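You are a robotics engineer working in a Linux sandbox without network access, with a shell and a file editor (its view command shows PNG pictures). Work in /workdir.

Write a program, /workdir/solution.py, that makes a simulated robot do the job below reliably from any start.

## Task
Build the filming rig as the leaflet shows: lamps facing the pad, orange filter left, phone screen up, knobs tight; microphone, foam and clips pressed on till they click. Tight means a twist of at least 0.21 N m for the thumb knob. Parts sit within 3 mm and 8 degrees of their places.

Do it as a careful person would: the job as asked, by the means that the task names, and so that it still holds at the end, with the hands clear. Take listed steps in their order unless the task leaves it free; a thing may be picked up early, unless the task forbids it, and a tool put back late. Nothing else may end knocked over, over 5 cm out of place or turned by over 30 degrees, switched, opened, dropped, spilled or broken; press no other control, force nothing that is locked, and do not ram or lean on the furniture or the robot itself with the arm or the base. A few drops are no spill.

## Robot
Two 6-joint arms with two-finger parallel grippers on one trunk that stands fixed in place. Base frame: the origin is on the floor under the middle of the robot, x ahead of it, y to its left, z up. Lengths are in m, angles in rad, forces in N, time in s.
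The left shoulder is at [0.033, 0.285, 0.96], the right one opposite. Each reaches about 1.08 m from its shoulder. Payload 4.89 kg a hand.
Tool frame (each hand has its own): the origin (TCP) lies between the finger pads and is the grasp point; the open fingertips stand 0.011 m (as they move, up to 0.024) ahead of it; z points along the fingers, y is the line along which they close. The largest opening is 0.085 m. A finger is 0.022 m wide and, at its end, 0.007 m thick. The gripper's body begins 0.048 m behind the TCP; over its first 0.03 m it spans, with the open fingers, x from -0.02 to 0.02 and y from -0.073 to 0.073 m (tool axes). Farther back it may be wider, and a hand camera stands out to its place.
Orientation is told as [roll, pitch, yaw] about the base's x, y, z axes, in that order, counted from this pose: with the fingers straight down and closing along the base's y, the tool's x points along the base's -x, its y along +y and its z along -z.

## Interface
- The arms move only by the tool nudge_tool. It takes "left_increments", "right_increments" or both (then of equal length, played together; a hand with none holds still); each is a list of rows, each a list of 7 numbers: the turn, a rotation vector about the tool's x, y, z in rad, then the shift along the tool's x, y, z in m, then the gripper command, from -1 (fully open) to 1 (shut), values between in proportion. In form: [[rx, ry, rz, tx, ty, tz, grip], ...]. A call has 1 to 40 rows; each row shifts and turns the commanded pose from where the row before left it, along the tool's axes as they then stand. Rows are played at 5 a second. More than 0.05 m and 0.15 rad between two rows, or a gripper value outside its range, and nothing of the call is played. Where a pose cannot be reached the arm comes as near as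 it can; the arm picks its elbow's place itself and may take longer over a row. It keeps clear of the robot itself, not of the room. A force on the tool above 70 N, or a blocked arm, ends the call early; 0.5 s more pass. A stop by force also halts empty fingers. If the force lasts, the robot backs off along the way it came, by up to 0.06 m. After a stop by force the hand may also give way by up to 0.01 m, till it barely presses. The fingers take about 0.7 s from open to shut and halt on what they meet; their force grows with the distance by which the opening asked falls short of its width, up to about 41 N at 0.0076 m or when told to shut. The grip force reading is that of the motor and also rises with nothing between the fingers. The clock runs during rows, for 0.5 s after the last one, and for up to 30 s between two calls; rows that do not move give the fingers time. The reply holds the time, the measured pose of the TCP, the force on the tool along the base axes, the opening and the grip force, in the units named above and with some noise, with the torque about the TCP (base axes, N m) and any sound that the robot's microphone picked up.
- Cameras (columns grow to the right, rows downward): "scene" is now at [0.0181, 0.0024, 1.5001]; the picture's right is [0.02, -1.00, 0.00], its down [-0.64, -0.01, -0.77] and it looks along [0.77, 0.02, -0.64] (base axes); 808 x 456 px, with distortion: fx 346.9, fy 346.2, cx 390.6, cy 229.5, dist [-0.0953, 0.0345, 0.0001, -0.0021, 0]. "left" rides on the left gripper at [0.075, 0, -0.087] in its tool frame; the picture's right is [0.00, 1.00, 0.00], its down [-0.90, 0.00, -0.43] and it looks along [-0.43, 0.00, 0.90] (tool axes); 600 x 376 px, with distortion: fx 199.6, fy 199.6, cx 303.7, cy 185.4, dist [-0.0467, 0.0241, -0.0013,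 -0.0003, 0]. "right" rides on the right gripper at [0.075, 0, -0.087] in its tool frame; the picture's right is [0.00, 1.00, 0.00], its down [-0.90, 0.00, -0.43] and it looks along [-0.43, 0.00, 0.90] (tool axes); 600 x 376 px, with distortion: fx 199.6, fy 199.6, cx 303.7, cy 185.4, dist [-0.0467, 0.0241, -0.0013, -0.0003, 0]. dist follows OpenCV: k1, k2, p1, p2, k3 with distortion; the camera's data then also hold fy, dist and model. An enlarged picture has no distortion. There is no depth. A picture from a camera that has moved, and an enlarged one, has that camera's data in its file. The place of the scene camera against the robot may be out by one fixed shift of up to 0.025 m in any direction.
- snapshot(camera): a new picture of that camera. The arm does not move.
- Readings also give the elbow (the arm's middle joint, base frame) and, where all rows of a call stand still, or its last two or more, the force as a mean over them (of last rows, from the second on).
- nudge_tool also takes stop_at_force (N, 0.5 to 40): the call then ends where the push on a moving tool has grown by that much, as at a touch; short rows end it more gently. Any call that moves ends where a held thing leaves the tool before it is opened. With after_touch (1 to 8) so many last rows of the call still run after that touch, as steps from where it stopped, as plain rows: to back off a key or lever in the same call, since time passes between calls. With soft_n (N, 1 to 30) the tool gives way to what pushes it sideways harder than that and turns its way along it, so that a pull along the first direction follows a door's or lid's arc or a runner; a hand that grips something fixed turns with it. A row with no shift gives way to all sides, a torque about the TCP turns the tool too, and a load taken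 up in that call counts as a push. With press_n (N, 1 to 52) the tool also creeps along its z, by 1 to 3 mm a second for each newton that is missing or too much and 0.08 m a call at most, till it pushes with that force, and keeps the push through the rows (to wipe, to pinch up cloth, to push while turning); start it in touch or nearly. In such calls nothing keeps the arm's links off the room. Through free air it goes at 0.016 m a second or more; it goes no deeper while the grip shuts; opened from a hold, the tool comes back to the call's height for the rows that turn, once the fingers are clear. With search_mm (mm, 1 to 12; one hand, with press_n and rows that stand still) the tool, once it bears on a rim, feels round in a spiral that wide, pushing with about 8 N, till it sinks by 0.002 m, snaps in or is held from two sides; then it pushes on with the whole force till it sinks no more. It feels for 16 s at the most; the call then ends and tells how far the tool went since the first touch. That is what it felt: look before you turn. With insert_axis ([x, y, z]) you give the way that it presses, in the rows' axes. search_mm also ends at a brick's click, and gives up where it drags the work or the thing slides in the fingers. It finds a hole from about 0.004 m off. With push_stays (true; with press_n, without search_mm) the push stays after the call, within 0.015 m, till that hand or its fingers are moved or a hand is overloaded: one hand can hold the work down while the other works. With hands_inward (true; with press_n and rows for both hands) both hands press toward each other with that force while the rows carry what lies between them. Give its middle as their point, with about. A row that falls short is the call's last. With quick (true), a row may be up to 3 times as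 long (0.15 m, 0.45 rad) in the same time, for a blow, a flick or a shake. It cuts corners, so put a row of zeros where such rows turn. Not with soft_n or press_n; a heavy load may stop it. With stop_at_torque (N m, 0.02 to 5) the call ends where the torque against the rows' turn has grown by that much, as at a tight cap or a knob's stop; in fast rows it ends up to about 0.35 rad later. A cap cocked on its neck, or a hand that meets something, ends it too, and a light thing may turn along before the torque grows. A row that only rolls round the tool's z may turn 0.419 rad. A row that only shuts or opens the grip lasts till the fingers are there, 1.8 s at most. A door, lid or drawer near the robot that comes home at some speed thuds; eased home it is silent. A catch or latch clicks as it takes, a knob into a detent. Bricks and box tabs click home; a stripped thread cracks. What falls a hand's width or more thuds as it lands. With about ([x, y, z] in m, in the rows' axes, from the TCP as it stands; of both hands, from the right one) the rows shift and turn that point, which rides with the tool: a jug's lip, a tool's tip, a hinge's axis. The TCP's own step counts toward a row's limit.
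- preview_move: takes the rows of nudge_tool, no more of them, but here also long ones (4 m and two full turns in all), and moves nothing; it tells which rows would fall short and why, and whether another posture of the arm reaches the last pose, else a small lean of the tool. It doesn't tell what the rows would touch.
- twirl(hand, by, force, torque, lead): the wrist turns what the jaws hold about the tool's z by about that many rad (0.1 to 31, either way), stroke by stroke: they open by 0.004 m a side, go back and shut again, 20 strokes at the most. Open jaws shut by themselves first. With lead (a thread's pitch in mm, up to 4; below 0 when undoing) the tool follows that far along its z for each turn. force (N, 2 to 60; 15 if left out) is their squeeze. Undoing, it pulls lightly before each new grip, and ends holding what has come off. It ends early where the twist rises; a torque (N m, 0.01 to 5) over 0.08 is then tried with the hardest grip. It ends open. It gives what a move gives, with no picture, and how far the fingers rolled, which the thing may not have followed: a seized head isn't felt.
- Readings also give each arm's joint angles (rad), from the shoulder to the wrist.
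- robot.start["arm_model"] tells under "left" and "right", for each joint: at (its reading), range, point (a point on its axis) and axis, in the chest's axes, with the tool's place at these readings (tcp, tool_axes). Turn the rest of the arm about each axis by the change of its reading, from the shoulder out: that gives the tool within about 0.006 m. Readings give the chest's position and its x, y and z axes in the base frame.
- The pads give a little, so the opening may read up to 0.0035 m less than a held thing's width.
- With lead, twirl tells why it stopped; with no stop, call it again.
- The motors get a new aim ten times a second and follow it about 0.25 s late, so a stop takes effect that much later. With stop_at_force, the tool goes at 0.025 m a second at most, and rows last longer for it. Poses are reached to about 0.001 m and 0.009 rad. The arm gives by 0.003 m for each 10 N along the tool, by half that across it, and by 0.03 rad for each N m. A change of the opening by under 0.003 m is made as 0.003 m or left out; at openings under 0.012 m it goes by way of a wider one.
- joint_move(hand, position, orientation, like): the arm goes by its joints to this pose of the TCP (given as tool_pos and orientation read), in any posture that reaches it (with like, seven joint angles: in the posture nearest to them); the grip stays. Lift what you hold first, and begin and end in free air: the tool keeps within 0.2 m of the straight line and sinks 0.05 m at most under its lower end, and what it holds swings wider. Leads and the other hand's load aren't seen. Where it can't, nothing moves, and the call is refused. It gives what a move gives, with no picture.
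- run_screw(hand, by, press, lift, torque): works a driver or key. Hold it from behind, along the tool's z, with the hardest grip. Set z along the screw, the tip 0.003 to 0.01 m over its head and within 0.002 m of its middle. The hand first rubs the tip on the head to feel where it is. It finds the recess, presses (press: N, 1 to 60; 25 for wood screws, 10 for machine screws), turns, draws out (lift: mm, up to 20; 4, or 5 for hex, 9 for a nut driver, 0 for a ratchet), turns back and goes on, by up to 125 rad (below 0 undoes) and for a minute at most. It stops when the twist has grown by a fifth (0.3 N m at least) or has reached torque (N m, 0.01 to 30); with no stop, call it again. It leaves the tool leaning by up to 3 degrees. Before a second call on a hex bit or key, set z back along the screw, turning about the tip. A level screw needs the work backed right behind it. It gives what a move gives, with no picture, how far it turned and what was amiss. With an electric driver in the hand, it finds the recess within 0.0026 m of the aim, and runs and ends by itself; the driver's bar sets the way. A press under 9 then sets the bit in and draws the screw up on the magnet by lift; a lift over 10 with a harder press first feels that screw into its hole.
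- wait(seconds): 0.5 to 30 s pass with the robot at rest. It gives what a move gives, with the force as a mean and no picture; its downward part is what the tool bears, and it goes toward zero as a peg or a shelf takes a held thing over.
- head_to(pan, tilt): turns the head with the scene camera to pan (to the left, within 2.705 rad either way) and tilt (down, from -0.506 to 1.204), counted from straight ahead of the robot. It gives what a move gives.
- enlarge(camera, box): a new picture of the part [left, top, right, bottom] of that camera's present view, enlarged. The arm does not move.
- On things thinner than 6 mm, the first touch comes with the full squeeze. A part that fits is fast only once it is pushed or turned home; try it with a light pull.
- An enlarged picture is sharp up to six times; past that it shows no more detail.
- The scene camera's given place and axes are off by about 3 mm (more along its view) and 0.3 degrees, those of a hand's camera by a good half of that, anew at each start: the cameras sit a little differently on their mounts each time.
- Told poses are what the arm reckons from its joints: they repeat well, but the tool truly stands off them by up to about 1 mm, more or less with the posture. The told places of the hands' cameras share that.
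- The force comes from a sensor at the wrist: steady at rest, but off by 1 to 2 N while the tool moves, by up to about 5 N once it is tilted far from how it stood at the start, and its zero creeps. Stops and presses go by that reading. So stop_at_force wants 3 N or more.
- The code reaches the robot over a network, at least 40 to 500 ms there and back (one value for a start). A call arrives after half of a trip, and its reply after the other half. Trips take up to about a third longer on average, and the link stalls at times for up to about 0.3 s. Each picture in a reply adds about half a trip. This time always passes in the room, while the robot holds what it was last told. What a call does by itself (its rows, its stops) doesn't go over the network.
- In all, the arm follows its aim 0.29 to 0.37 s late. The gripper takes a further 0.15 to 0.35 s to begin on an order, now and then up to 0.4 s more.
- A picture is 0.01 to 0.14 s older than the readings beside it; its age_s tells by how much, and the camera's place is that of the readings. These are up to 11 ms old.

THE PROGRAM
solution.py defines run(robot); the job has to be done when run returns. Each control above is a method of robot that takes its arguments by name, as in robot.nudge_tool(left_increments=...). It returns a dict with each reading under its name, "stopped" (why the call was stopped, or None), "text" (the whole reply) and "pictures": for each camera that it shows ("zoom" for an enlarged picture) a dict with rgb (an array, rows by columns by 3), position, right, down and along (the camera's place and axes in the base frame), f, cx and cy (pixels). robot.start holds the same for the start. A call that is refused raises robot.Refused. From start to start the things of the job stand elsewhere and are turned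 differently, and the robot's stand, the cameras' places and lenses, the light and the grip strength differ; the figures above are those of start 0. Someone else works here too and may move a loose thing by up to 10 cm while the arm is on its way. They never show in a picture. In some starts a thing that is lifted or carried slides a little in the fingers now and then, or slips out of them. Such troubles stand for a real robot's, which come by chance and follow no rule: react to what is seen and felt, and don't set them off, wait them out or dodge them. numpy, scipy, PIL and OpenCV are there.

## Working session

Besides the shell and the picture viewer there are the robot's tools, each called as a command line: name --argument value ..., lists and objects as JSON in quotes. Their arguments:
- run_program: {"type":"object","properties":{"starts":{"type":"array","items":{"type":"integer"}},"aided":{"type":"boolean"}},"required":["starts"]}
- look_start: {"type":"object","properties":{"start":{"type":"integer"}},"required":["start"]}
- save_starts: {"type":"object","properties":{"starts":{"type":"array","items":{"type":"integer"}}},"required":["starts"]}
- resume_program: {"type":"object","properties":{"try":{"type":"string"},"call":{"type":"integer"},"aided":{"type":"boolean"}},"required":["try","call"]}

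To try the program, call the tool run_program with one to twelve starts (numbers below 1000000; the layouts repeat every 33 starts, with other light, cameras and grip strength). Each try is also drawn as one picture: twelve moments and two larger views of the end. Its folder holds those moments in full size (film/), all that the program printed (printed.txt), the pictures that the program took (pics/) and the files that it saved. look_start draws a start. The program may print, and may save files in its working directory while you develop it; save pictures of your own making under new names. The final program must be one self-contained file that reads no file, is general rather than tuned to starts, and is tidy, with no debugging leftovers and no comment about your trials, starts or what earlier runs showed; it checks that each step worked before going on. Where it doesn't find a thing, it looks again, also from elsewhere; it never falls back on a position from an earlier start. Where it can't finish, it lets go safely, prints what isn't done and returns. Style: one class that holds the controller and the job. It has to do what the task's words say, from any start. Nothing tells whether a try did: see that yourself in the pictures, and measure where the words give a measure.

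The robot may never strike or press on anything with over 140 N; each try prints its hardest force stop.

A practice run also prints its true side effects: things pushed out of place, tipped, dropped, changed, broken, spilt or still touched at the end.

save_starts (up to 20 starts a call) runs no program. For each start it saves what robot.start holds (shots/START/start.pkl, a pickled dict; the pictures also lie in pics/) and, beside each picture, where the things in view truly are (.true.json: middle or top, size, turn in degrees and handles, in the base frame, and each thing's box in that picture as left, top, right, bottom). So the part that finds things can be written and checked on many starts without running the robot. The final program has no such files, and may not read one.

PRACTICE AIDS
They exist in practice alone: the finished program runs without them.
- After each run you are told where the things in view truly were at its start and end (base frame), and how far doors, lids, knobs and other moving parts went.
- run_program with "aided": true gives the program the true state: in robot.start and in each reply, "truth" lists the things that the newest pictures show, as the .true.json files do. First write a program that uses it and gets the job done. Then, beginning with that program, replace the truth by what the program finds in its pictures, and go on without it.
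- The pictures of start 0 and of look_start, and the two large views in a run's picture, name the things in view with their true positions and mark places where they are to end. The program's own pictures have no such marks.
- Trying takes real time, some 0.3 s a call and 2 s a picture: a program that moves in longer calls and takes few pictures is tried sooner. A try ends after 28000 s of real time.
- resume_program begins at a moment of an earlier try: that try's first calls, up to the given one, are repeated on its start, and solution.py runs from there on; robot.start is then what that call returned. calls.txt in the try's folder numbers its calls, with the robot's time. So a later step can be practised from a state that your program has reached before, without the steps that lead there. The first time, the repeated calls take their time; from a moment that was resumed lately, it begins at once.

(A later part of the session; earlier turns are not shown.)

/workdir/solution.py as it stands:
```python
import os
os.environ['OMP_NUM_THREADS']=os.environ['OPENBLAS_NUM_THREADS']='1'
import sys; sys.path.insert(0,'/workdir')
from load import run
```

```bash
cd /workdir && cat src/n_plan.py src/o_act.py dbg.py load.py
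```

```text
    # ------------------------------------------------------------ planning

    def jaw_room(self, hand, thing, T, tools, gap):
        """How near the hand, that far open, comes to anything on its way to these grips on a part at that pose."""
        poses = np.concatenate([tools @ pose(-back * Z) for back in (0, 0.012, 0.025, APPROACH)])
        obstacles = self.obstacles(thing) + [Record(shape=thing.shape, pose=T)]
        return self.clearance(hand, poses, hand_balls(min(gap, FULL_OPEN)), obstacles, 5 * MM).reshape(4, -1).min(0)

    def crowding(self, hand, thing, state, tools, width):
        """What the nearness of other things adds to the cost of these grips."""
        poses = np.concatenate([shifted(tools, way) for way in state.ways])
        shut = self.clearance(hand, poses, hand_balls(width), self.obstacles(thing), 5 * MM).reshape(len(state.ways), -1).min(0)
        narrow, wide = (self.jaw_room(hand, thing, state.pose, tools, width + 2 * margin) for margin in (state.margin, 7 * MM))
        reached = reach_room(hand.name, tools @ pose(-APPROACH * Z)) > 0.002
        costs = 0.25 * np.clip(1 - shut / (4 * MM), 0, 1) + 0.25 * np.clip(1 - np.minimum(wide, shut + MM) / (2 * MM), 0, 1)
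        return np.where(reached & (np.minimum(shut, narrow) > 0.9 * MM), costs, np.inf)

    def parking(self, thing, barred=()):
        """Poses in which the part could be set down on free ground, each with what it costs."""
        grid = np.array(list(product(np.arange(self.front + 0.05, self.middle[0] + 0.14, 0.01),
                                     self.middle[1] + np.arange(-0.52, 0.53, 0.01), [TABLE])))
        size, level = min(thing.shape.radius, 0.06), np.ones(len(grid), bool)
        for tray in self.fixtures[:2]:
            inside = (tray.shape.high - np.abs(place(inv(tray.pose), grid)))[:, :2].min(1)
            grid[inside > 0, 2], level = MAT, level & (np.abs(inside) > 0.8 * size + 0.005)
        points = np.vstack([place(other.pose, np.vstack([other.shape.edge, other.shape.skin]))
                            for other in self.obstacles(thing) + list(barred)])
        room = cKDTree(points[points[:, 2] > MAT + 0.5 * MM, :2]).query(grid[:, :2])[0] - size
        for other in [self.base] + list(barred):
            level &= (np.abs(place(inv(other.pose), grid)) > other.shape.high + size + 0.01)[:, :2].any(1)
        costs = (10 * np.clip(0.055 - room, 0, 1) + 0.5 * np.linalg.norm(grid - thing.pose[:3, 3], axis=1)
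                 + 0.7 * (grid[:, 0] - self.front))
        costs[~level | (room < 0.012)] = np.inf
        turns, found = ways_to_lie(thing.kind.stands, thing.kind.turns, 30), []
        while len(turns) and costs.min() < np.inf and len(found) < 7 * len(turns):
            spot = grid[costs.argmin()]
            for T in resting(thing.shape, turns, spot, spot[2]):
                crowded = self.clearance(self.hands["left"], PARKED["left"][None], part_balls(thing.shape, inv(PARKED["left"]) @ shifted(T, 4 * MM * Z)),
                                         self.obstacles(thing))[0] < 3 * MM if size < thing.shape.radius else False
                found.append((T, np.inf if crowded else costs.min()))
            costs[np.linalg.norm((grid - spot) * [0.7, 1, 0], axis=1) < 0.1] = np.inf
        return found

    def plan(self, thing, goal, way, parking=()):
        """The cheapest chain of moves that takes the part to the goal, which it enters against that way.

        Gives its cost and its first move, or None for that if there is none.
        """
        kind, hands = thing.kind, list(self.hands.values())
        lifted = [0 * Z, LIFT * Z]
        states = [Record(pose=thing.pose, ways=lifted, margin=3.5 * MM, extra=0.0),
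                  Record(pose=goal, ways=[0 * Z, way / 2, way, way + HOVER * Z], margin=2 * MM, extra=0.0)]
        states += [Record(pose=T, ways=lifted, margin=3.5 * MM, extra=REGRIP + cost) for T, cost in parking if cost < np.inf]
        costs = np.array([[ease(hand.name, kind, state.pose, state.ways[::len(state.ways) - 1]) for state in states] for hand in hands], np.float32)
        for k, state in enumerate(states):
            if k == 0 or k > 1 and k < 2 + len(parking):
                costs[:, k] += headroom(kind, state.pose)
        best, checked = costs.min(2), np.zeros(costs.shape, bool)
        for _ in range(400):
            cost, moves = cheapest(best, np.array([state.extra for state in states]) + 1e-3, 1)
            open_ends = [(h, a, b) for h, g, *ends in moves for a, b in (ends, ends[::-1]) if not checked[h, a, costs[h, a, :, g].argmin(), g]]
            if not open_ends:
                break
            for h, a, b in open_ends:
                promise = np.where(checked[h, a], np.inf, costs[h, a] + best[h, b])
                likes, grips = np.unravel_index(np.argsort(promise, None)[:min(80, np.isfinite(promise).sum())], promise.shape)
                for width in np.unique(kind.widths[grips]):
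                    like, grip = likes[kind.widths[grips] == width], grips[kind.widths[grips] == width]
                    costs[h, a, like, grip] += self.crowding(hands[h], thing, states[a], states[a].pose @ kind.grips[like, grip], width)
                checked[h, a, likes, grips], best[h, a] = True, costs[h, a].min(0)
        if open_ends or not moves:
            return np.inf, None
        h, grip, _, end = moves[0]
        take, leave = (kind.grips[costs[h, k, :, grip].argmin(), grip] for k in (0, end))
        return cost, Record(hand=hands[h], grip=take, width=kind.widths[grip], last=end == 1,
                            target=states[end].pose @ leave @ inv(take), count=len(moves))

    # ------------------------------------------------------------ taking and giving

    def widest_gap(self, hand, thing, tool, width, margins):
        """The widest opening that the surroundings allow for this grip."""
        gaps = np.minimum(width + 2 * MM * np.array(margins), FULL_OPEN)
        rooms = np.array([self.jaw_room(hand, thing, thing.pose, tool[None], gap)[0] for gap in gaps])
        return gaps[np.argmax(rooms >= min(rooms.max(), 2.5 * MM))]

    def pick(self, thing, move):
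        """Takes the part by the planned grip and lifts it."""
        hand, shape = move.hand, thing.shape
        tool = thing.pose @ move.grip
        self.clear_way(hand)
        self.set_gap(hand, self.widest_gap(hand, thing, tool, move.width, (10, 7, 5, 3.5)))
        self.travel(hand, tool @ pose(-APPROACH * Z))
        view = self.shoot(hand, place(thing.pose, shape.middle), shape.radius + 0.005)
        T, support = refine(shape, thing.pose, [view], [0.002, 0.002, 0.0005, 0.01, 0.01, 0.02], self.others(thing))
        log("pick", thing.kind.name, hand.name, "gap %.1f" % (1000 * hand.gap), "support %.2f" % support, moved(thing.pose, T, shape)); show("pick", [view], [(shape, T)])  #D
        if support < 0.3:
            raise Trouble("it is not where it was")
        thing.pose = T
        tool = T @ move.grip
        self.play(hand, line(hand.aim, tool @ pose(-APPROACH * Z)), 0)
        if not self.creep(hand, tool, 8, 0.005):
            raise Trouble("the fingers met something on their way")
        self.set_gap(hand, 0)
        self.play(hand, [], 2)
        if not -0.008 < self.opening(hand) - move.width < 0.002:
            raise Trouble("the fingers did not close on it")
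        hand.load, hand.hold, hand.width = thing, inv(move.grip), self.opening(hand)
        if not self.creep(hand, shifted(hand.aim, LIFT * Z), 20, 0.005):
            raise Trouble("it is stuck")
        self.measure_hold(hand)

    def measure_hold(self, hand, view=None):
        """Finds how the part sits in the hand. Gives how far that has changed."""
        shape = hand.load.shape
        if abs(self.opening(hand) - hand.width) > 2 * MM:
            raise Trouble("it slipped out of the fingers")
        view = view or self.shoot(hand, place(hand.aim @ hand.hold, shape.middle), shape.radius + 0.005)
        pads = np.array([0, 0, tip_reach(hand.width) - 0.006])
        slides = [pose(pads + [x, 0, z], rot(turn * Y)) @ pose(-pads) @ hand.hold
                  for x, z in product(np.arange(-4, 5) * 2.5 * MM, repeat=2) for turn in np.arange(-6, 7) * 0.05]
        guesses = view.tool @ np.array(slides)
        guesses = [view.tool @ hand.hold, *distinct(shape, guesses, worth(shape, guesses, [view]), 2)]
        fits = [refine(shape, T, [view], [0.0015, 0.0005, 0.0015, 0.012, 0.04, 0.012], (), (2.5, 1.5, 1, 0.6, 0.4),
                       view.tool[:3, :3], place(inv(T) @ view.tool, pads)) for T in guesses]
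        T, support = fits[np.argmax([fit[1] + 0.06 * (k == 0) for k, fit in enumerate(fits)])]
        log("hold", np.array([f[1] for f in fits]), moved(hand.hold, inv(view.tool) @ T, shape), "open %.1f" % (1000 * self.opening(hand))); show("hold", [view], [(shape, T)])  #D
        hand.hold = inv(view.tool) @ T

    def release(self, hand):
        """Lets go of the part where it is and draws the hand back."""
        thing, hand.load = hand.load, None
        thing.pose = self.measured(hand) @ hand.hold
        self.set_gap(hand, self.widest_gap(hand, thing, hand.aim, hand.width + MM, (7, 5, 3.5, 2)))
        self.play(hand, [], 2)
        self.play(hand, line(hand.aim, hand.aim @ pose(-APPROACH * Z), 0.012))

    def park(self, hand, target):
        """Sets the held part down in that pose."""
        self.travel(hand, shifted(target, 0.015 * Z) @ inv(hand.hold))
        self.measure_hold(hand)
        tool = target @ inv(hand.hold)
        self.play(hand, line(hand.aim, shifted(tool, 4 * MM * Z), 0.005), 0)
        self.creep(hand, shifted(tool, -0.7 * MM * Z), 4, MM)
        self.release(hand)

    def fit(self, hand, spot, target):
        """Brings the held part to its place in the rig."""
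        thing, host = hand.load, spot.host.part
        at = inv(host.pose) @ target
        self.travel(hand, shifted(target, host.pose[:3, :3] @ spot.way + HOVER * Z) @ inv(hand.hold))
        for _ in range(3):
            entry = shifted(host.pose @ at, host.pose[:3, :3] @ spot.way)
            view = self.shoot(hand, place(entry, thing.shape.middle * [1, 1, 0.6]), thing.shape.radius + 0.015)
            self.measure_hold(hand, view)
            T, support = refine(host.shape, host.pose, [view], [0.002, 0.002, 0.0007, 0.004, 0.004, 0.01],
                                self.others(host) + [(thing.shape, view.tool @ hand.hold)], (3, 2, 1.2, 0.7, 0.5), pivot=(at[:3, 3] + spot.way))
            log("host", host.kind.name, "support %.2f" % support, moved(host.pose @ at, T @ at, thing.shape)); show("host", [view], [(host.shape, T)], [(thing.shape, view.tool @ hand.hold)])  #D
            host.pose = T
            target, way = T @ at, T[:3, :3] @ spot.way
            before = hand.aim
            self.play(hand, line(hand.aim, shifted(target, way + HOVER * Z) @ inv(hand.hold), 0.004))
            if np.abs(place(before @ hand.hold, thing.shape.corners) - place(hand.aim @ hand.hold, thing.shape.corners)).max() < 2.5 * MM:
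                break
        tool = target @ inv(hand.hold)
        if thing.kind.name == "lamp":
            self.creep(hand, shifted(tool, way - 3 * MM * Z), 4, MM)
            self.play(hand, [], 3)
            log("touch", offset(self, hand, target))  #D
            tool[2, 3] = self.measured(hand)[2, 3] + 0.6 * MM
            self.play(hand, line(hand.aim, shifted(tool, way + 2 * MM * Z)), 1)
            self.play(hand, line(hand.aim, shifted(tool, way)), 1)
        self.creep(hand, shifted(tool, -unit(way) * 0.012), 8, 1.5 * MM)
        self.play(hand, [], 3)
        log("IN", offset(self, hand, target))  #D
        if thing.kind.name in ("microphone", "foam", "clip"):
            self.creep(hand, shifted(hand.aim, -unit(way) * 0.016), 30, MM)
            self.play(hand, [], 3)
            log("PRESSED", offset(self, hand, target))  #D
        if thing.kind.name == "knob":
            for _ in range(3):
                self.reply = self.robot.twirl(hand=hand.name, by=30, force=15, torque=0.3, lead=1.25)
                log("twirl", self.reply["text"])  #D
                hand.aim = self.measured(hand)
                log("TWIRLED", offset(self, hand, target))  #D
                break
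        self.measure_hold(hand) if thing.kind.name != "knob" else None
        self.release(hand)
        view = self.shoot(hand, place(target, thing.shape.middle), thing.shape.radius + 0.02)
        H, host_support = refine(host.shape, host.pose, [view], [0.002, 0.002, 0.0007, 0.004, 0.004, 0.01],
                                 self.others(host), (3, 2, 1.2, 0.7, 0.5), pivot=(at[:3, 3] + spot.way))
        T, support = refine(thing.shape, thing.pose, [view], [0.001, 0.001, 0.002, 0.02, 0.02, 0.02], self.others(thing), (3, 2, 1.2, 0.7, 0.5))
        log("RESULT", spot.name, "%.2f %.2f" % (host_support, support), moved(at, inv(H) @ T, thing.shape)); show("result", [view], [(thing.shape, T), (host.shape, H)])  #D
        thing.pose, thing.fitted, spot.part = host.pose @ inv(H) @ T, True, thing

    # ------------------------------------------------------------ the job

    def bring(self, thing, spot):
        """Takes a part to its place, by way of regrips where it needs them."""
        for _ in range(4):
            self.inspect(thing)
            host = spot.host.part.pose
            cost, move = self.plan(thing, host @ spot.at, host[:3, :3] @ spot.way)
            if cost > 2:
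                cost, move = self.plan(thing, host @ spot.at, host[:3, :3] @ spot.way, self.parking(thing))
            if move is None:
                raise Trouble("no grip serves")
            log("PLAN", spot.name, "%.2f" % cost, move.hand.name, move.count, "tilt", np.degrees([angle((T @ move.grip)[:3, 2], -Z) for T in (thing.pose, move.target)]), "w", move.width)  #D
            self.pick(thing, move)
            if move.last:
                return self.fit(move.hand, spot, move.target)
            self.park(move.hand, move.target)

    def prepare(self):
        views = self.survey()
        self.find_furniture(views)
        self.take_stock(views)
        self.steps[0][0].part = self.base
        self.base.fitted = True
        point = place(self.base.pose, self.base.shape.middle)
        views = self.look_around(self.nearest_hand(point), point, 0.13, 0.26, 2, 0.3)
        T, support = refine(self.base.shape, self.base.pose, views, [0.004, 0.004, 0.0005, 1e-3, 1e-3, 0.02], self.others(self.base), (4, 3, 2, 1.2, 0.7))
        log("base", support, moved(self.base.pose, T, self.base.shape))  #D
        self.base.pose = T

    def build(self):
        if not self.things:
            self.prepare()
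        for step in self.steps:
            for spot in sorted(step, key=lambda spot: -(spot.host.part.pose @ spot.at)[1, 3] if spot.host else 0):
                if spot.part is None:
                    checkpoint(self, spot.name)  #D
                    thing = max((t for t in self.things if t.kind.name == spot.kind and not t.fitted), key=lambda t: t.pose[1, 3])
                    self.bring(thing, spot)
        self.travel(self.hands["left"], PARKED["left"])


def run(robot):
    RigBuilder(robot).build()
# executed after the sources in dev runs: logging, overlays, checkpoints
import os,pickle,time,json,traceback,re
_LOG=None; _N=[0]; _CALLS=[0]; _T=[0.0]; _T0=time.time(); TRY=os.path.basename(os.getcwd())
def log(*a):
    global _LOG
    if _LOG is None: _LOG=open(f'/workdir/logs/{TRY}.log' if 'start' in TRY else os.devnull,'w',buffering=1)
    print('%4d %5.0f'%(_CALLS[0],_T[0]),*[('%.2f'%x if isinstance(x,float) else x) for x in a],file=_LOG)
def moved(A,B,shape):
    return 'd %s r %s'%(((place(B,shape.middle)-place(A,shape.middle))*1000).round(1),np.degrees(rotvec(B[:3,:3]@A[:3,:3].T)).round(1))
def lying(T,shape):
    return 'at %s up %s low %.1f'%((place(T,shape.middle)*1000).round(),T[2,:3].round(2),1000*place(T,shape.corners)[:,2].min())
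def offset(b,hand,target):
    T=inv(target)@b.measured(hand)@hand.hold
    return 'off %s r %s F %s'%((T[:3,3]*1000).round(1),np.degrees(rotvec(T[:3,:3])).round(1),np.round(b.reply.get(hand.name+'_mean force',b.reply[hand.name+'_ft_force']),1))
def brief(b,hand,goal):
    M=b.measured(hand); r=b.reply
    extra=[k+'='+str(v) for k,v in r.items() if v and not k.startswith(('left_','right_','chest','head')) and k not in('text','pictures','time_s')]
    return 'miss %s %s F %s open %.1f %s'%(((M[:3,3]-goal[:3,3])*1000).round(1),np.degrees(rotvec(M[:3,:3]@goal[:3,:3].T)).round(1),np.round(r[hand.name+'_ft_force'],1),1000*r[hand.name+'_opening'],' '.join(extra))
def show(tag,views,things,others=()):
    if 'start' not in TRY: return
    os.makedirs('ov',exist_ok=True)
    for k,view in enumerate(views):
        im=np.ascontiguousarray(view.rgb[...,::-1])
        for j,(sh,T) in enumerate(things):
            i=visible_edges(sh,T,view,others)
            for u,v in project(view,place(T,sh.edge[i]))[0]: cv2.circle(im,(int(u*8),int(v*8)),8,((0,255,0),(255,0,255))[j%2],-1,cv2.LINE_AA,3)
        cv2.putText(im,'%s %d %s'%(TRY,_CALLS[0],tag),(3,14),0,.5,(0,0,0),3); cv2.putText(im,'%s %d %s'%(TRY,_CALLS[0],tag),(3,14),0,.5,(0,255,255))
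        cv2.imwrite('ov/%04d_%s%d.jpg'%(_CALLS[0],tag,k),im,[1,88])
    pickle.dump(([dict(rgb=cv2.imencode('.png',v.rgb)[1],pose=v.pose,f=v.f,centre=v.centre,tool=v.tool,blockers=[T for _,T in v.blockers]) for v in views],[T for _,T in things]),open('ov/%04d_%s.pkl'%(_CALLS[0],tag),'wb'))
class _P(pickle.Pickler):
    def persistent_id(s,o): return s.ids.get(id(o))
def _table(b):
    t={'kind:'+n:k for n,k in b.kinds.items()}; t.update({'shape:'+n:k.shape for n,k in b.kinds.items()}); t.update({'model:'+n:k for n,k in b.models.items()}); return t
def checkpoint(b,name):
    log('==== checkpoint',name,'real %.0f cpu %.0f'%(time.time()-_T0,time.process_time()))
    if 'start' not in TRY: return
    os.makedirs('ck',exist_ok=True)
    p=_P(open('ck/%d.pkl'%_CALLS[0],'wb')); p.ids={id(v):k for k,v in _table(b).items()}
    p.dump({k:v for k,v in vars(b).items() if k not in('robot','kinds','models')})
def restore(b,f):
    t=_table(b); u=type('U',(pickle.Unpickler,),dict(persistent_load=lambda s,k:t[k]))(open(f,'rb')); vars(b).update(u.load())
class Proxy:
    def __init__(s,r): s.r=r; s.start=r.start; s.Refused=r.Refused
    def __getattr__(s,n):
        def f(**k):
            _CALLS[0]+=1; r=getattr(s.r,n)(**k); _T[0]=r.get('time_s',_T[0])
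            m=re.findall(r'(?im)^.*(?:sound|heard|click|thud|crack).*$',r['text'])
            if m: log('   HEARD',[x[:200] for x in m])
            return r
        return f
def run(robot):
    R=json.load(open('/workdir/resume.json')) if os.path.exists('/workdir/resume.json') else {}
    s=TRY.split('start')[-1]
    try:
        if s in R and robot.start.get('time_s',1)>0:
            b=RigBuilder.__new__(RigBuilder); b.robot=Proxy(robot); b.kinds,b.models=part_kinds(),fixture_shapes()
            restore(b,'/workdir/runs/%s/ck/%d.pkl'%tuple(R[s])); _CALLS[0]=R[s][1]
            for st,new in zip(b.steps,leaflet_steps()):
                for a,c in zip(st,new): vars(a).update({k:v for k,v in vars(c).items() if k not in('host','part')})
        else: b=RigBuilder(Proxy(robot))
        b.build()
        checkpoint(b,'end')
    except Exception:
        log(traceback.format_exc()); print(traceback.format_exc()[-300:])
import glob as _g
SRC=''.join(open(f).read() for f in sorted(_g.glob('/workdir/src/*.py')))+open('/workdir/dbg.py').read()
import linecache; linecache.cache['rig']=(len(SRC),None,SRC.splitlines(True),'rig')
exec(compile(SRC,'rig','exec'))
np.set_printoptions(precision=2,suppress=True,linewidth=170)
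```

```bash
cd /workdir && cat src/e_find.py
```

```text
# ---------------------------------------------------------------- finding things

EDGE_WORTH = 10 * MM


def aspect(shape, sight):
    """Evenly drawn samples of the skin and the edges that show from that side, and what each kind adds up to."""
    if sight not in shape.aspects:
        toward = unit(np.array(sight, float))
        front1, front2 = shape.face1 @ toward, shape.face2 @ toward
        outline = (front1 * front2 < 0) | shape.sharp & (np.maximum(front1, front2) > 0.02)
        lengths = shape.pitch * shape.weight * outline * np.linalg.norm(np.cross(shape.tangent, toward), axis=1)
        areas = (1.5 * shape.pitch) ** 2 * np.maximum(shape.skin_normal @ toward, 0)
        drawn = []
        for points, weights in ((shape.skin, areas), (shape.edge, EDGE_WORTH * lengths)):
            front = np.flatnonzero(weights)
            weights[front[hidden(shape, points[front], shape.middle + toward)]] = 0
            drawn += [np.searchsorted(np.cumsum(weights), (0.3 + 0.618034 * np.arange(250)) % 1 * weights.sum()), weights.sum()]
        shape.aspects[sight] = drawn
    return shape.aspects[sight]


def evidence(shape, poses, views, samples=250):
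    """How much of the pictures each pose of the shape accounts for, and the most that it could.

    Matching tones count by their area and matching edges by their length.
    """
    gained, possible, seen = np.zeros((3, len(poses)))
    middles = place(poses, shape.middle)
    for view in views:
        pixels, depth = project(view, middles)
        near = np.flatnonzero(in_frame(view, pixels, -0.6 * view.f * shape.radius / depth[:, None]))
        local = (inv(view.pose) @ poses[near]).astype(np.float32)
        sights = (6 * unit(inv(local)[:, :3, 3] - shape.middle)).round().astype(int)
        _, first, groups = np.unique(sights @ [1, 16, 256], return_index=True, return_inverse=True)
        for group, sight in enumerate(sights[first]):
            members = groups == group
            skin, area, edge, length = aspect(shape, tuple(sight))
            skin, edge = skin[:samples // 2], edge[:samples]
            turn, count = local[members, :3, :3].transpose(1, 0, 2), len(skin)
            x, y, z = turn @ np.vstack([shape.skin[skin], shape.edge[edge]]).T.astype(np.float32) + local[members, :3, 3].T[..., None]
            x, y = x / np.maximum(z, 0.01), y / np.maximum(z, 0.01)
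            column, row = ((view.f * u + (float(middle) + 0.5)).astype(np.int32) for u, middle in zip((x, y), view.centre))
            height, width = view.free.shape
            shown = (column > 0) & (column < width) & (row > 0) & (row < height)
            cells = (row * width + column) * shown
            free = view.free.take(cells) & shown
            dx, dy, dz = turn @ shape.tangent[edge].T.astype(np.float32)
            dx, dy = dx - x[:, count:] * dz, dy - y[:, count:] * dz
            grain = view.grain.reshape(-1, 2).take(cells[:, count:], 0)
            aligned = (grain[..., 0] * (dx * dx - dy * dy) + grain[..., 1] * 2 * dx * dy) / (dx * dx + dy * dy + 1e-6)
            tones = view.tones.take(cells[:, :count] * len(TONES) + shape.skin_tone[skin])
            gained[near[members]] += (area / 50 * np.mean(tones * free[:, :count], 1)
                                      + length * np.mean((aligned - 0.2) * free[:, count:], 1))
            possible[near[members]] += area * free[:, :count].mean(1) + 0.8 * length * free[:, count:].mean(1)
            seen[near[members]] += shown.mean(1)
    return gained / (seen + 0.3), possible / (seen + 0.3)


def sampled(views, maps, points):
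    """The mean of the views' maps at the points; zero where no view shows them."""
    total, seen = np.zeros((2,) + points.shape[:-1], np.float32)
    for view, values in zip(views, maps):
        pixels = project(view, points)[0]
        shown = in_frame(view, pixels)
        column, row = pixels[shown].round().astype(int).T
        total[shown] += values[row, column]
        seen += shown
    return total / np.maximum(seen, 1)


def likely_spots(views, tone, size, area, count):
    """Places within the area (lowest and highest x, y) where the views show a patch of that tone and size."""
    cell = 2.5 * MM
    grid = np.stack(np.meshgrid(np.arange(area[0][0], area[1][0], cell), np.arange(area[0][1], area[1][1], cell),
                                [MAT + 0.015], indexing="ij"), -1)[:, :, 0]
    total = sampled(views, [np.maximum(view.tones[..., TONES.index(tone)], 0) / 50 * view.free for view in views], grid)
    total = cv2.GaussianBlur(total, (0, 0), 0.4 * size / cell)
    spots, least = [], max(0.15 * total.max(), 0.002)
    while len(spots) < count and total.max() > least:
        spots.append(grid[np.unravel_index(total.argmax(), total.shape)])
        total[np.linalg.norm(grid - spots[-1], axis=-1) < size] = 0
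    return spots


def wood_border(views, poses, wood, other):
    """How well each pose puts the one row of points on bare wood and their partners on something cooler."""
    warmth = sampled(views, [np.log(view.soft[..., 0] / view.soft[..., 2]) for view in views], place(poses, np.vstack([wood, other])))
    return np.clip(warmth[..., :len(wood)] - warmth[..., len(wood):], -0.05, 0.2).mean(-1)


def tray_pose(views, middle):
    """The pose of the tray of felt that lies somewhere around that middle."""
    border = np.array([p for a in np.linspace(-0.9, 0.9, 6) for s in (-1, 1) for p in ((a, s, 1), (s, a, 1))])
    felt = np.array([0.15, 0.135, 0.008])
    for step, (rows, columns), turn in ((0.008, (15, 21), 0.04), (0.003, (5, 5), 0.015)):
        offsets = step * np.array(list(product(range(-rows, rows + 1), range(-columns, columns + 1), [0])))
        poses = np.concatenate([shifted(np.tile(pose(middle, rot(yaw * Z)), (len(offsets), 1, 1)), offsets)
                                for yaw in np.arange(-0.16, 0.17, turn)])
        best = poses[wood_border(views, poses, border * (felt + [step, step, 0]), border * (felt - [step, step, 0])).argmax()]
        middle = best[:3, 3]
    return best


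def leaflet_pose(views, middle):
    """Where the wood behind the trays gives way to the white foot of the leaflet, or else to what was not seen."""
    poses = np.array([pose(middle + x * X, rot(yaw * Z)) for x in np.arange(0.19, 0.36, 0.004) for yaw in np.arange(-0.26, 0.27, 0.02)])
    foot = np.arange(-0.13, 0.13, 0.004)[:, None] * Y
    return poses[wood_border(views, poses, foot - 0.005 * X, foot + 0.003 * X).argmax()]


def resting(shape, turns, spots, ground):
    """Poses with these rotations that have their middles over the spots and rest at that height."""
    poses = np.tile(np.eye(4), (len(turns), 1, 1))
    poses[:, :3, :3] = turns
    poses[:, :2, 3] = (np.asarray(spots)[..., :3] - turns @ shape.middle)[:, :2]
    poses[:, 2, 3] = ground - (turns[:, 2] @ shape.corners.T).min(1)
    return poses


def ways_to_lie(ups, turns, step):
    """Rotations that bring one of these directions of a shape upward, at every step of the compass that looks different."""
    return np.array([rot(Z * np.radians(yaw)) @ turn_onto(up, Z)
                     for up in ups for yaw in range(0, 360 // turns if up[2] else 360, step)])


def scatter(shape, poses, steps):
    """The poses, each shifted to every point of a level grid."""
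    offsets = max(3 * MM, shape.radius / 15) * np.array([(x, y, 0) for x, y in product(range(-steps, steps + 1), repeat=2)
                                                         if x * x + y * y <= steps * (steps + 1)])
    return shifted(np.repeat(poses[:, None], len(offsets), 1), offsets).reshape(-1, 4, 4)


def distinct(shape, poses, scores, count):
    """The best poses, of which no two are alike."""
    marks = place(poses, shape.middle + shape.radius * np.eye(3))
    scores, chosen = scores.copy(), []
    while len(chosen) < count and scores.max() > -np.inf:
        chosen.append(scores.argmax())
        scores[np.abs(marks - marks[chosen[-1]]).max((1, 2)) < 0.3 * shape.radius] = -np.inf
    return poses[chosen]


def climb(shape, poses, views, lean, grounds):
    """Picks the best of many guesses and improves them by random trial, resting at one of these heights; gives the best few."""
    random = np.random.default_rng(1)
    scores = np.concatenate([worth(shape, part, views, 40) for part in np.array_split(poses, len(poses) // 20000 + 1)])
    best = np.argsort(-scores)[:3000]
    poses = distinct(shape, poses[best], scores[best], 80)
    stride = max(2.5 * MM, shape.radius / 20)
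    for scale, count in ((1, 50), (1, 30), (0.7, 20), (0.5, 15), (0.35, 6), (0.2, 6)):
        tries = 2400 // max(len(poses), 20)
        trial = np.repeat(poses, tries, 0)
        moves = random.normal(size=(len(trial), 6)) * scale * [stride, stride, 0, lean, lean, stride / shape.radius]
        trial = resting(shape, rot(moves[:, 3:]) @ trial[:, :3, :3], place(trial, shape.middle) + moves[:, :3],
                        random.choice(grounds, len(trial))).reshape(-1, tries, 4, 4)
        trial[:, 0] = poses
        scores = worth(shape, trial.reshape(-1, 4, 4), views, 90).reshape(-1, tries)
        poses = distinct(shape, trial[np.arange(len(poses)), scores.argmax(1)], scores.max(1), count)
    return poses


def worth(shape, poses, views, samples=250):
    """The evidence for each pose beyond what any background gives."""
    gained, possible = evidence(shape, poses, views, samples)
    return gained - 0.15 * possible


def showing(views, shape, T):
    """The views that show most of the shape at that pose."""
    shares = [in_frame(view, project(view, place(T, shape.edge[::5]))[0]).mean() for view in views]
    return [views[k] for k in np.argsort(shares)[::-1][:4] if shares[k] > 0.3 * max(shares)]


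def laid_flat(shape, T, ups):
    """The nearest pose with one of these sides straight up, set on the table or a tray if it is that near."""
    up = max((T[:3, :3] @ way for way in ups), key=lambda way: way[2])
    turn = turn_onto(up, Z) @ T[:3, :3]
    T = pose(place(T, shape.middle) - turn @ shape.middle, turn)
    lifts = np.array([TABLE, MAT]) - place(T, shape.corners)[:, 2].min()
    lift = lifts[np.abs(lifts).argmin()]
    return shifted(T, lift * Z * (abs(lift) < 4 * MM))


def best_fit(shape, guesses, views, ups, lean, grounds):
    """The pose that the views bear out best, starting from the guesses; with the share of it that they show."""
    fits = [(-np.inf, guesses[0], 0.0)]
    for T in climb(shape, guesses, views, lean, grounds):
        near = showing(views, shape, T)
        if near:
            leaning = refine(shape, T, near, [0.004, 0.004, 0.001] + [0.5 * lean + 0.003] * 2 + [0.1])[0]
            flat = refine(shape, laid_flat(shape, leaning, ups), near, [0.004, 0.004, 0.0005, 1e-4, 1e-4, 0.1])[0]
            gained, possible = evidence(shape, np.array([leaning, flat]), near)
            fits += zip((gained - 0.2 * possible) * [1, 1.08], (leaning, flat), gained / np.maximum(possible, 1e-9))
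    return max(fits, key=lambda fit: fit[0])[1:]


def search(kind, views, spots, steps=5):
    """The best pose of a part of that kind near the spots, and the share of it that the views show."""
    turns = ways_to_lie(kind.ups, kind.turns, 10 if kind.shape.radius > 0.05 else 15)
    guesses = np.concatenate([resting(kind.shape, turns, spot, np.mean(kind.grounds)) for spot in spots])
    guesses = scatter(kind.shape, guesses, steps * (1 + (len(kind.ups) == 1)))
    return best_fit(kind.shape, guesses, views, all_ups(kind), 0.1 * (kind.name != "base"), kind.grounds)


def all_ups(kind):
    return [rot(Z * 2 * np.pi * k / kind.turns) @ up for up in kind.ups for k in range(kind.turns)]
```

```bash
cd /workdir && ls; ls tmp | head -80; ls runs; tail -60 logs/012_start15.log | cut -c1-220
```

```text
__pycache__
base0.py
caltest.py
data
dbg.py
dev.py
devsolution.py
findtest.py
load.py
logs
measure.py
mont.py
padfit.py
pics
plantest.py
runs
shots
showfit.py
solution.py
src
start0
tmp
tones.py
tri.py
util.py
a.png
b.png
bundle.pkl
c0_clipU.png
c2_base.png
c2_bat.png
c2_bridge.png
c2_bridgeA.png
c2_bridgeB.png
c2_filter.png
c2_foam.png
c2_knob.png
c2_lamp.png
c2_mic.png
c2_pad.png
c2_phone.png
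c2_ring.png
c2_shoeL.png
c2_shoeR.png
c2_sockR.png
c2_stud.png
c2_uprt.png
c7_bridge.png
c7_clip.png
c7_lampA.png
c7_lampB.png
close.pkl
grip.pkl
init.pkl
kinds.pkl
leaf.png
rooms.png
rooms2.png
003_start0
004_start0
005_start0
006_start1
006_start2
006_start3
006_start4
007_start0
007_start2
007_start7
008_start0
008_start2
008_start7
009_start2
010_start0
010_start10
010_start26
010_start7
011_start10
011_start11
011_start13
011_start15
011_start19
011_start21
011_start23
011_start29
011_start4
011_start7
012_start15
013_start15
  60   157    play left 6 {} miss [-0.7  0.8 -0.1] [0.3 0.  0. ] F [ 0.2  0.4 -0.2] open 72.8 left joints allow a turn about the tool's z of=[4.712, -1.396]
  61   157 RESULT pad 0.87 1.00 d [ 0.2 -0.5  1.2] r [-0.2 -0.2  0.1]
  61   157 ==== checkpoint microphone real 83 cpu 39
  62   163    play left 23 {} miss [-1.2 -1.1  0. ] [ 0.3 -0.2  0.1] F [0.6 0.3 0. ] open 72.8 left joints allow a turn about the tool's z of=[2.618, -3.316]
  63   169    play right 23 {} miss [ 0.9  0.7 -0.4] [0.2 0.1 0.1] F [-0.1  0.5 -0.5] open 85.3 right joints allow a turn about the tool's z of=[2.094, -3.84]
  65   173    play right 13 {} miss [ 0.4  0.3 -0.3] [ 0.2  0.  -0.1] F [-1.7 -0.7  0.8] open 85.3 right joints allow a turn about the tool's z of=[2.269, -3.665]
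  66   173 inspect microphone share 0.66 support 0.96 d [0.3 0.2 0.7] r [-0.5 -0.3 -7.9] at [ 912. -237.  793.] up [ 0.   -0.01  1.  ] low 748.8
  66   173 PLAN microphone 0.39 right 1 tilt [0.57 0.02] w 0.02
  67   176    play right 1 {} miss [ 0.3  0.4 -0.4] [ 0.2  0.  -0.1] F [-1.8 -0.6  0.8] open 37.7 right joints allow a turn about the tool's z of=[2.269, -3.665]
  68   180    play right 13 {} miss [ 0.7  0.4 -0.3] [ 0.3 -0.2  0.1] F [-0.2 -0.1  0.6] open 37.7 right joints allow a turn about the tool's z of=[1.396, -4.712]
  69   180 pick microphone right gap 37.8 support 0.95 d [ 0.3 -0.1  0.1] r [ 0.3  0.3 -0.1]
  70   182    play right 1 {} miss [ 0.1  0.7 -0.5] [-0.2  0.   0.2] F [0.1 0.4 0.8] open 37.7 right joints allow a turn about the tool's z of=[1.396, -4.712]
  71   185    play right 12 {'stop_at_force': 8} miss [ 1.   1.  -0.2] [-0.1  0.   0.1] F [-0.1 -0.3  0.9] open 37.7 right joints allow a turn about the tool's z of=[1.396, -4.712]
  72   187    play right 1 {} miss [ 0.8  1.  -0.2] [0.4 0.2 0.1] F [-1.4  0.4  0.5] open 18.0 right joints allow a turn about the tool's z of=[1.396, -4.712]
  73   188    play right 2 {} miss [ 0.8  0.9 -0.2] [0.3 0.2 0.1] F [-1.5  0.2  0.5] open 18.0 right joints allow a turn about the tool's z of=[1.396, -4.712]
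  74   191    play right 9 {'stop_at_force': 20} miss [ 0.5  0.6 -0.7] [0.3 0.1 0.1] F [-0.2  0.2 -0.2] open 18.0 right joints allow a turn about the tool's z of=[1.396, -4.712]
  75   191 hold [0.96 0.75 0.74] d [-0.5 -0.  -0.7] r [ 0.4 -0.1  0. ] open 18.0
  76   200    play right 36 {} miss [1.2 0.4 0.8] [ 0.2 -0.1  0. ] F [-0.2 -0.2  0.4] open 18.0 right joints allow a turn about the tool's z of=[4.014, -1.92]
  77   200 hold [0.99 0.99 0.89] d [-0.1  0.1  0.1] r [ 0.  -0.1  0. ] open 18.0
  77   200 host base support 0.74 d [0.2 0.7 0.1] r [0.  0.  0.1]
  78   202    play right 3 {} miss [-0.2 -0.3  0.7] [ 0.2 -0.1 -0. ] F [ 0.1 -0.2  0.1] open 18.0 right joints allow a turn about the tool's z of=[4.014, -1.92]
  79   207    play right 24 {'stop_at_force': 8} miss [ 0.3 -0.2 14.2] [ 0.1 -0.2 -0.1] F [ 0.5 -0.1  1.7] open 18.0 stopped=stopped in row 18 (right hand): the force on the tool changed by as much as was asked; the comm
  80   208    play right 3 {} miss [0.  0.1 0. ] [0. 0. 0.] F [ 0.2 -0.1  0.9] open 18.0 right joints allow a turn about the tool's z of=[4.014, -1.92]
  80   208 IN off [-0.5 -0.1  2.2] r [-0.1  0.2 -0.1] F [ 0.2 -0.2  0.8]
  81   213    HEARD ['heard: snap']
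  81   213    play right 18 {'stop_at_force': 30} miss [-0.   0.7  9.8] [-0.1 -0.1 -0.1] F [-2.  -1.5 19.2] open 18.0 right joints allow a turn about the tool's z of=[4.014, -1.92] heard=snap
  82   215    play right 3 {} miss [0. 0. 0.] [0. 0. 0.] F [-2.3 -1.4 19.3] open 18.0 right joints allow a turn about the tool's z of=[4.014, -1.92]
  82   215 PRESSED off [-0.6 -0.5 -4. ] r [-0.   0.3 -0.1] F [-2.  -1.2 19.4]
  83   215 hold [0.75 0.91 0.74] d [ 1.4 -0.1 -4.9] r [-0.2  1.5 -0. ] open 18.0
  84   218    play right 1 {} miss [-0.1  0.  -0.1] [0. 0. 0.] F [-0.1  0.   0.4] open 33.7 right joints allow a turn about the tool's z of=[4.014, -1.92]
  85   219    play right 2 {} miss [0. 0. 0.] [0. 0. 0.] F [-0.1 -0.2  0.2] open 33.7 right joints allow a turn about the tool's z of=[4.014, -1.92]
  86   221    play right 6 {} miss [ -0.6  -0.3 -10.3] [-0.1  0.5 -0.1] F [ 0.  -0.1 -0.3] open 33.7 right joints allow a turn about the tool's z of=[4.014, -1.92]
  87   221 RESULT microphone 0.84 0.99 d [-0.1  1.2 -0.1] r [ 1.4  0.1 -0.1]
  87   221 ==== checkpoint foam real 107 cpu 41
  88   226    play right 11 {} miss [ 0.3 -0.2 -0.3] [0.2 0.  0.2] F [-0.2  0.8 -0.6] open 33.7 right joints allow a turn about the tool's z of=[3.491, -2.443]
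  90   229    play right 9 {} miss [ 0.6 -0.  -0.8] [ 0.1 -0.3  0.2] F [-0.6 -0.2  0.3] open 33.7 right joints allow a turn about the tool's z of=[4.014, -1.92]
  91   229 inspect foam share 0.95 support 1.00 d [-0.1 -0.3 -0.4] r [-0.1 -0.1 -4.5] at [676. -57. 765.] up [ 0. -0.  1.] low 747.6
  91   229 PLAN foam 0.44 left 1 tilt [0.1  1.43] w 0.03
  92   236    play right 22 {} miss [ 0.7 -1.5 -1.6] [0.2 0.  0.3] F [0.3 0.1 0. ] open 33.7 right joints allow a turn about the tool's z of=[3.316, -2.618]
  93   237    play left 1 {} miss [0.1 0.  0. ] [0. 0. 0.] F [-0.2  0.   0.4] open 50.0 left joints allow a turn about the tool's z of=[2.618, -3.316]
  94   244    play left 29 {} miss [ 0.8 -0.2  0.3] [-0.2 -0.   0. ] F [-0.1  0.8  0.5] open 50.0 left joints allow a turn about the tool's z of=[2.094, -3.84]
  95   244 pick foam left gap 50.0 support 1.00 d [ 0.3 -1.2  0. ] r [-0.  0.  0.]
  96   246    play left 1 {} miss [ 0.9 -0.   0.6] [-0.2 -0.1  0. ] F [0.2 0.7 0.4] open 50.0 left joints allow a turn about the tool's z of=[2.094, -3.84]
  97   249    play left 12 {'stop_at_force': 8} miss [1.2 0.3 0.6] [-0.2 -0.1  0. ] F [0.  0.3 0.4] open 50.0 left joints allow a turn about the tool's z of=[2.094, -3.84]
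  98   252    play left 1 {} miss [1.2 0.3 0.8] [-0.2 -0.1  0. ] F [-0.1  0.1  0.7] open 18.0 left joints allow a turn about the tool's z of=[2.094, -3.84]
  99   253    play left 2 {} miss [1.2 0.3 0.7] [-0.2 -0.1  0. ] F [-0.2  0.   0.6] open 18.0 left joints allow a turn about the tool's z of=[2.094, -3.84]
  99   253 Traceback (most recent call last):
  File "rig", line 1485, in run
    b.build()
    ~~~~~~~^^
  File "rig", line 1419, in build
    self.bring(thing, spot)
    ~~~~~~~~~~^^^^^^^^^^^^^
  File "rig", line 1394, in bring
    self.pick(thing, move)
    ~~~~~~~~~^^^^^^^^^^^^^
  File "rig", line 1292, in pick
    raise Trouble("the fingers did not close on it")
load.Trouble: the fingers did not close on it
```

View /workdir/tmp/leaf.png

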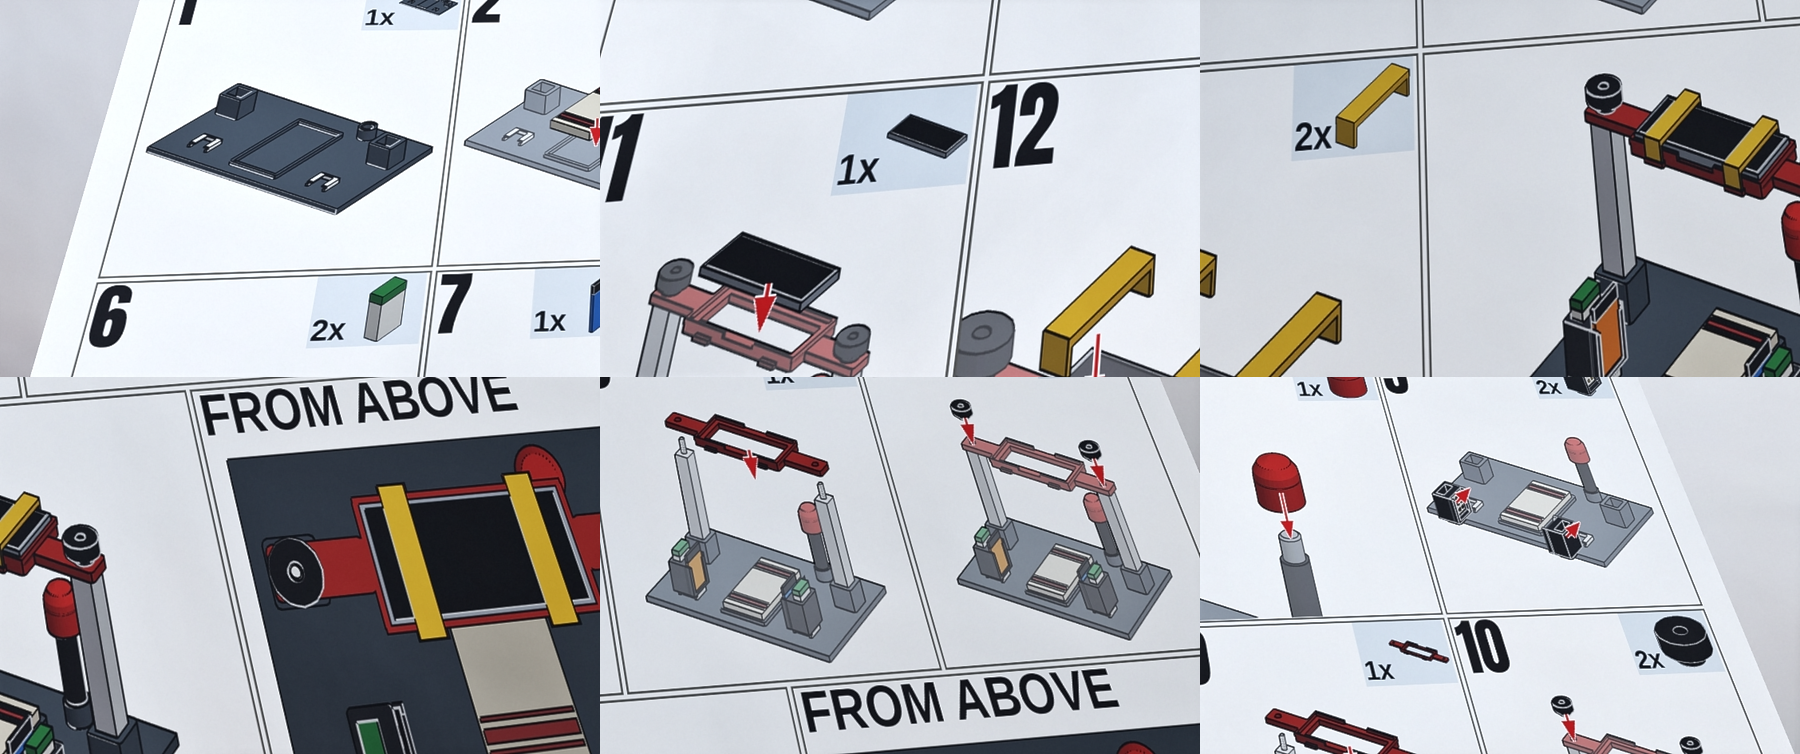

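```bash
cd /workdir && ls runs/012_start15 runs/012_start15/ov | head -60; tail -12 runs/012_start15/calls.txt | cut -c1-400; cat runs/013_start15/printed.txt | head -50 | cut -c1-200
```

```text
runs/012_start15:
calls.txt
ck
film
film.png
ov
pics
printed.txt
solution.py

runs/012_start15/ov:
0042_inspect.pkl
0042_inspect0.jpg
0042_inspect1.jpg
0045_pick.pkl
0045_pick0.jpg
0051_hold.pkl
0051_hold0.jpg
0053_hold.pkl
0053_hold0.jpg
0053_host.pkl
0053_host0.jpg
0057_hold.pkl
0057_hold0.jpg
0061_result.pkl
0061_result0.jpg
0066_inspect.pkl
0066_inspect0.jpg
0066_inspect1.jpg
0069_pick.pkl
0069_pick0.jpg
0075_hold.pkl
0075_hold0.jpg
0077_hold.pkl
0077_hold0.jpg
0077_host.pkl
0077_host0.jpg
0083_hold.pkl
0083_hold0.jpg
0087_result.pkl
0087_result0.jpg
0091_inspect.pkl
0091_inspect0.jpg
0091_inspect1.jpg
0095_pick.pkl
0095_pick0.jpg
88 225.5 s nudge_tool
89 225.8 s enlarge
90 229.0 s nudge_tool
91 229.3 s enlarge
92 235.6 s nudge_tool
93 237.3 s nudge_tool
94 244.1 s nudge_tool
95 244.4 s enlarge
96 246.0 s nudge_tool
97 249.4 s nudge_tool
98 251.9 s nudge_tool
99 253.3 s nudge_tool
```

```bash
cd /workdir && grep -h "stopped=" logs/012_start15.log | cut -c1-700; sed -n 40,58p logs/012_start15.log | cut -c1-200 | sed 's/[a-z]* joints allow.*//'; ls logs; cat runs/013_start15/solution.py | head -70
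```

```text
  55   149    play left 17 {'stop_at_force': 8} miss [ 0.3 -0.2 13.2] [-0.2  0.1 -0. ] F [0.1 0.1 1.7] open 58.1 stopped=stopped in row 11 (left hand): the force on the tool changed by as much as was asked; the commanded pose now lies on the row's line, as far along as the tool got left joints allow a turn about the tool's z of=[4.712, -1.396] stopped in row 11 (left hand)=the force on the tool changed by as much as was asked; the commanded pose now lies on the row's line, as far along as the tool got
  79   207    play right 24 {'stop_at_force': 8} miss [ 0.3 -0.2 14.2] [ 0.1 -0.2 -0.1] F [ 0.5 -0.1  1.7] open 18.0 stopped=stopped in row 18 (right hand): the force on the tool changed by as much as was asked; the commanded pose now lies on the row's line, as far along as the tool got right joints allow a turn about the tool's z of=[4.014, -1.92] stopped in row 18 (right hand)=the force on the tool changed by as much as was asked; the commanded pose now lies on the row's line, as far along as the tool got
  54   146    play left 3 {} miss [-0.4  0.5  0.3] [-0.   0.2 -0.1] F [0.4 0.7 0.1] open 58.1 
  55   149    play left 17 {'stop_at_force': 8} miss [ 0.3 -0.2 13.2] [-0.2  0.1 -0. ] F [0.1 0.1 1.7] open 58.1 stopped=stopped in row 11 (left hand): the force on the tool changed by as much as was 
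  56   151    play left 3 {} miss [0.  0.  0.1] [0. 0. 0.] F [ 1.7 -2.7  0.3] open 58.1 
  56   151 IN off [-0.3  0.3  1.3] r [ 0.3 -0.1 -0. ] F [ 1.4 -1.9  0.6]
  57   151 hold [0.98 0.98 0.6 ] d [-0.  0. -0.] r [ 0.  -0.1 -0. ] open 58.1
  58   153    play left 1 {} miss [0.1 1.  0. ] [0.3 0.  0. ] F [0.  0.3 0.2] open 72.8 
  59   155    play left 2 {} miss [0.1 1.  0. ] [0.3 0.  0. ] F [-0.5  0.  -0.1] open 72.8 
  60   157    play left 6 {} miss [-0.7  0.8 -0.1] [0.3 0.  0. ] F [ 0.2  0.4 -0.2] open 72.8 
  61   157 RESULT pad 0.87 1.00 d [ 0.2 -0.5  1.2] r [-0.2 -0.2  0.1]
  61   157 ==== checkpoint microphone real 83 cpu 39
  62   163    play left 23 {} miss [-1.2 -1.1  0. ] [ 0.3 -0.2  0.1] F [0.6 0.3 0. ] open 72.8 
  63   169    play right 23 {} miss [ 0.9  0.7 -0.4] [0.2 0.1 0.1] F [-0.1  0.5 -0.5] open 85.3 
  65   173    play right 13 {} miss [ 0.4  0.3 -0.3] [ 0.2  0.  -0.1] F [-1.7 -0.7  0.8] open 85.3 
  66   173 inspect microphone share 0.66 support 0.96 d [0.3 0.2 0.7] r [-0.5 -0.3 -7.9] at [ 912. -237.  793.] up [ 0.   -0.01  1.  ] low 748.8
  66   173 PLAN microphone 0.39 right 1 tilt [0.57 0.02] w 0.02
  67   176    play right 1 {} miss [ 0.3  0.4 -0.4] [ 0.2  0.  -0.1] F [-1.8 -0.6  0.8] open 37.7 
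  68   180    play right 13 {} miss [ 0.7  0.4 -0.3] [ 0.3 -0.2  0.1] F [-0.2 -0.1  0.6] open 37.7 
  69   180 pick microphone right gap 37.8 support 0.95 d [ 0.3 -0.1  0.1] r [ 0.3  0.3 -0.1]
  70   182    play right 1 {} miss [ 0.1  0.7 -0.5] [-0.2  0.   0.2] F [0.1 0.4 0.8] open 37.7 
012_start15.log
exp15.log
import os,sys; sys.path.insert(0,'/workdir')
import load
from load import *
def run(robot):
    b=RigBuilder(Proxy(robot)); h=b.hands['left']; load.log=lambda *a:None
    f=open('/workdir/logs/exp%s.log'%TRY.split('start')[-1],'w',buffering=1)
    def P(*a): print(*a,file=f)
    base=pose((0.75,0.15,0.95),rot(Z*.6)@DOWN)
    b.travel(h,base)
    cmd=[h.aim.copy()]
    def go(T,step=.02,rest=2,**o):
        h.aim=cmd[0]; b.play(h,line(cmd[0],T,step),rest,**o); cmd[0]=T; M=b.measured(h)
        return (M[:3,3]-T[:3,3])*1000,np.degrees(rotvec(M[:3,:3]@T[:3,:3].T))
    P('steps x .3'); P([go(shifted(base,X*.0003*k))[0][0].round(1).item() for k in range(1,10)])
    P('steps y .3'); P([go(shifted(base,X*.0027+Y*.0003*k))[0][1].round(1).item() for k in range(1,10)])
    P('steps z -1.5')
    for k in range(1,9): P(*go(shifted(base,-Z*.0015*k)))
    P('rot z .15deg'); B=cmd[0]; P([go(B@pose(turn=rot(Z*np.radians(.15*k))))[1][2].round(2).item() for k in range(1,10)])
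    P('rot y .15deg'); B=cmd[0]; P([np.linalg.norm(go(B@pose(turn=rot(Y*np.radians(.15*k))))[1]).round(2).item() for k in range(1,10)])
    rng=np.random.default_rng(0)
    for n in range(4):
        G=pose(base[:3,3]+rng.normal(size=3)*.02,rot(rng.normal(size=3)*.15)@base[:3,:3]); bias=np.zeros(6); out=[]
        for z in (20,14,10,7,4,0,-10):
            T=pose(G[:3,3]+[0,0,z*.001]-bias[:3]*.001,rot(-np.radians(bias[3:]))@G[:3,:3]); e=np.r_[go(T,.02 if z==20 else .002)]
            out.append('%d: %s|%s'%(z,(e-bias)[:3].round(1),(e-bias)[3:].round(2)))
            if z>0: bias=e
        P('; '.join(out))
    P(b.reply['text'])
```

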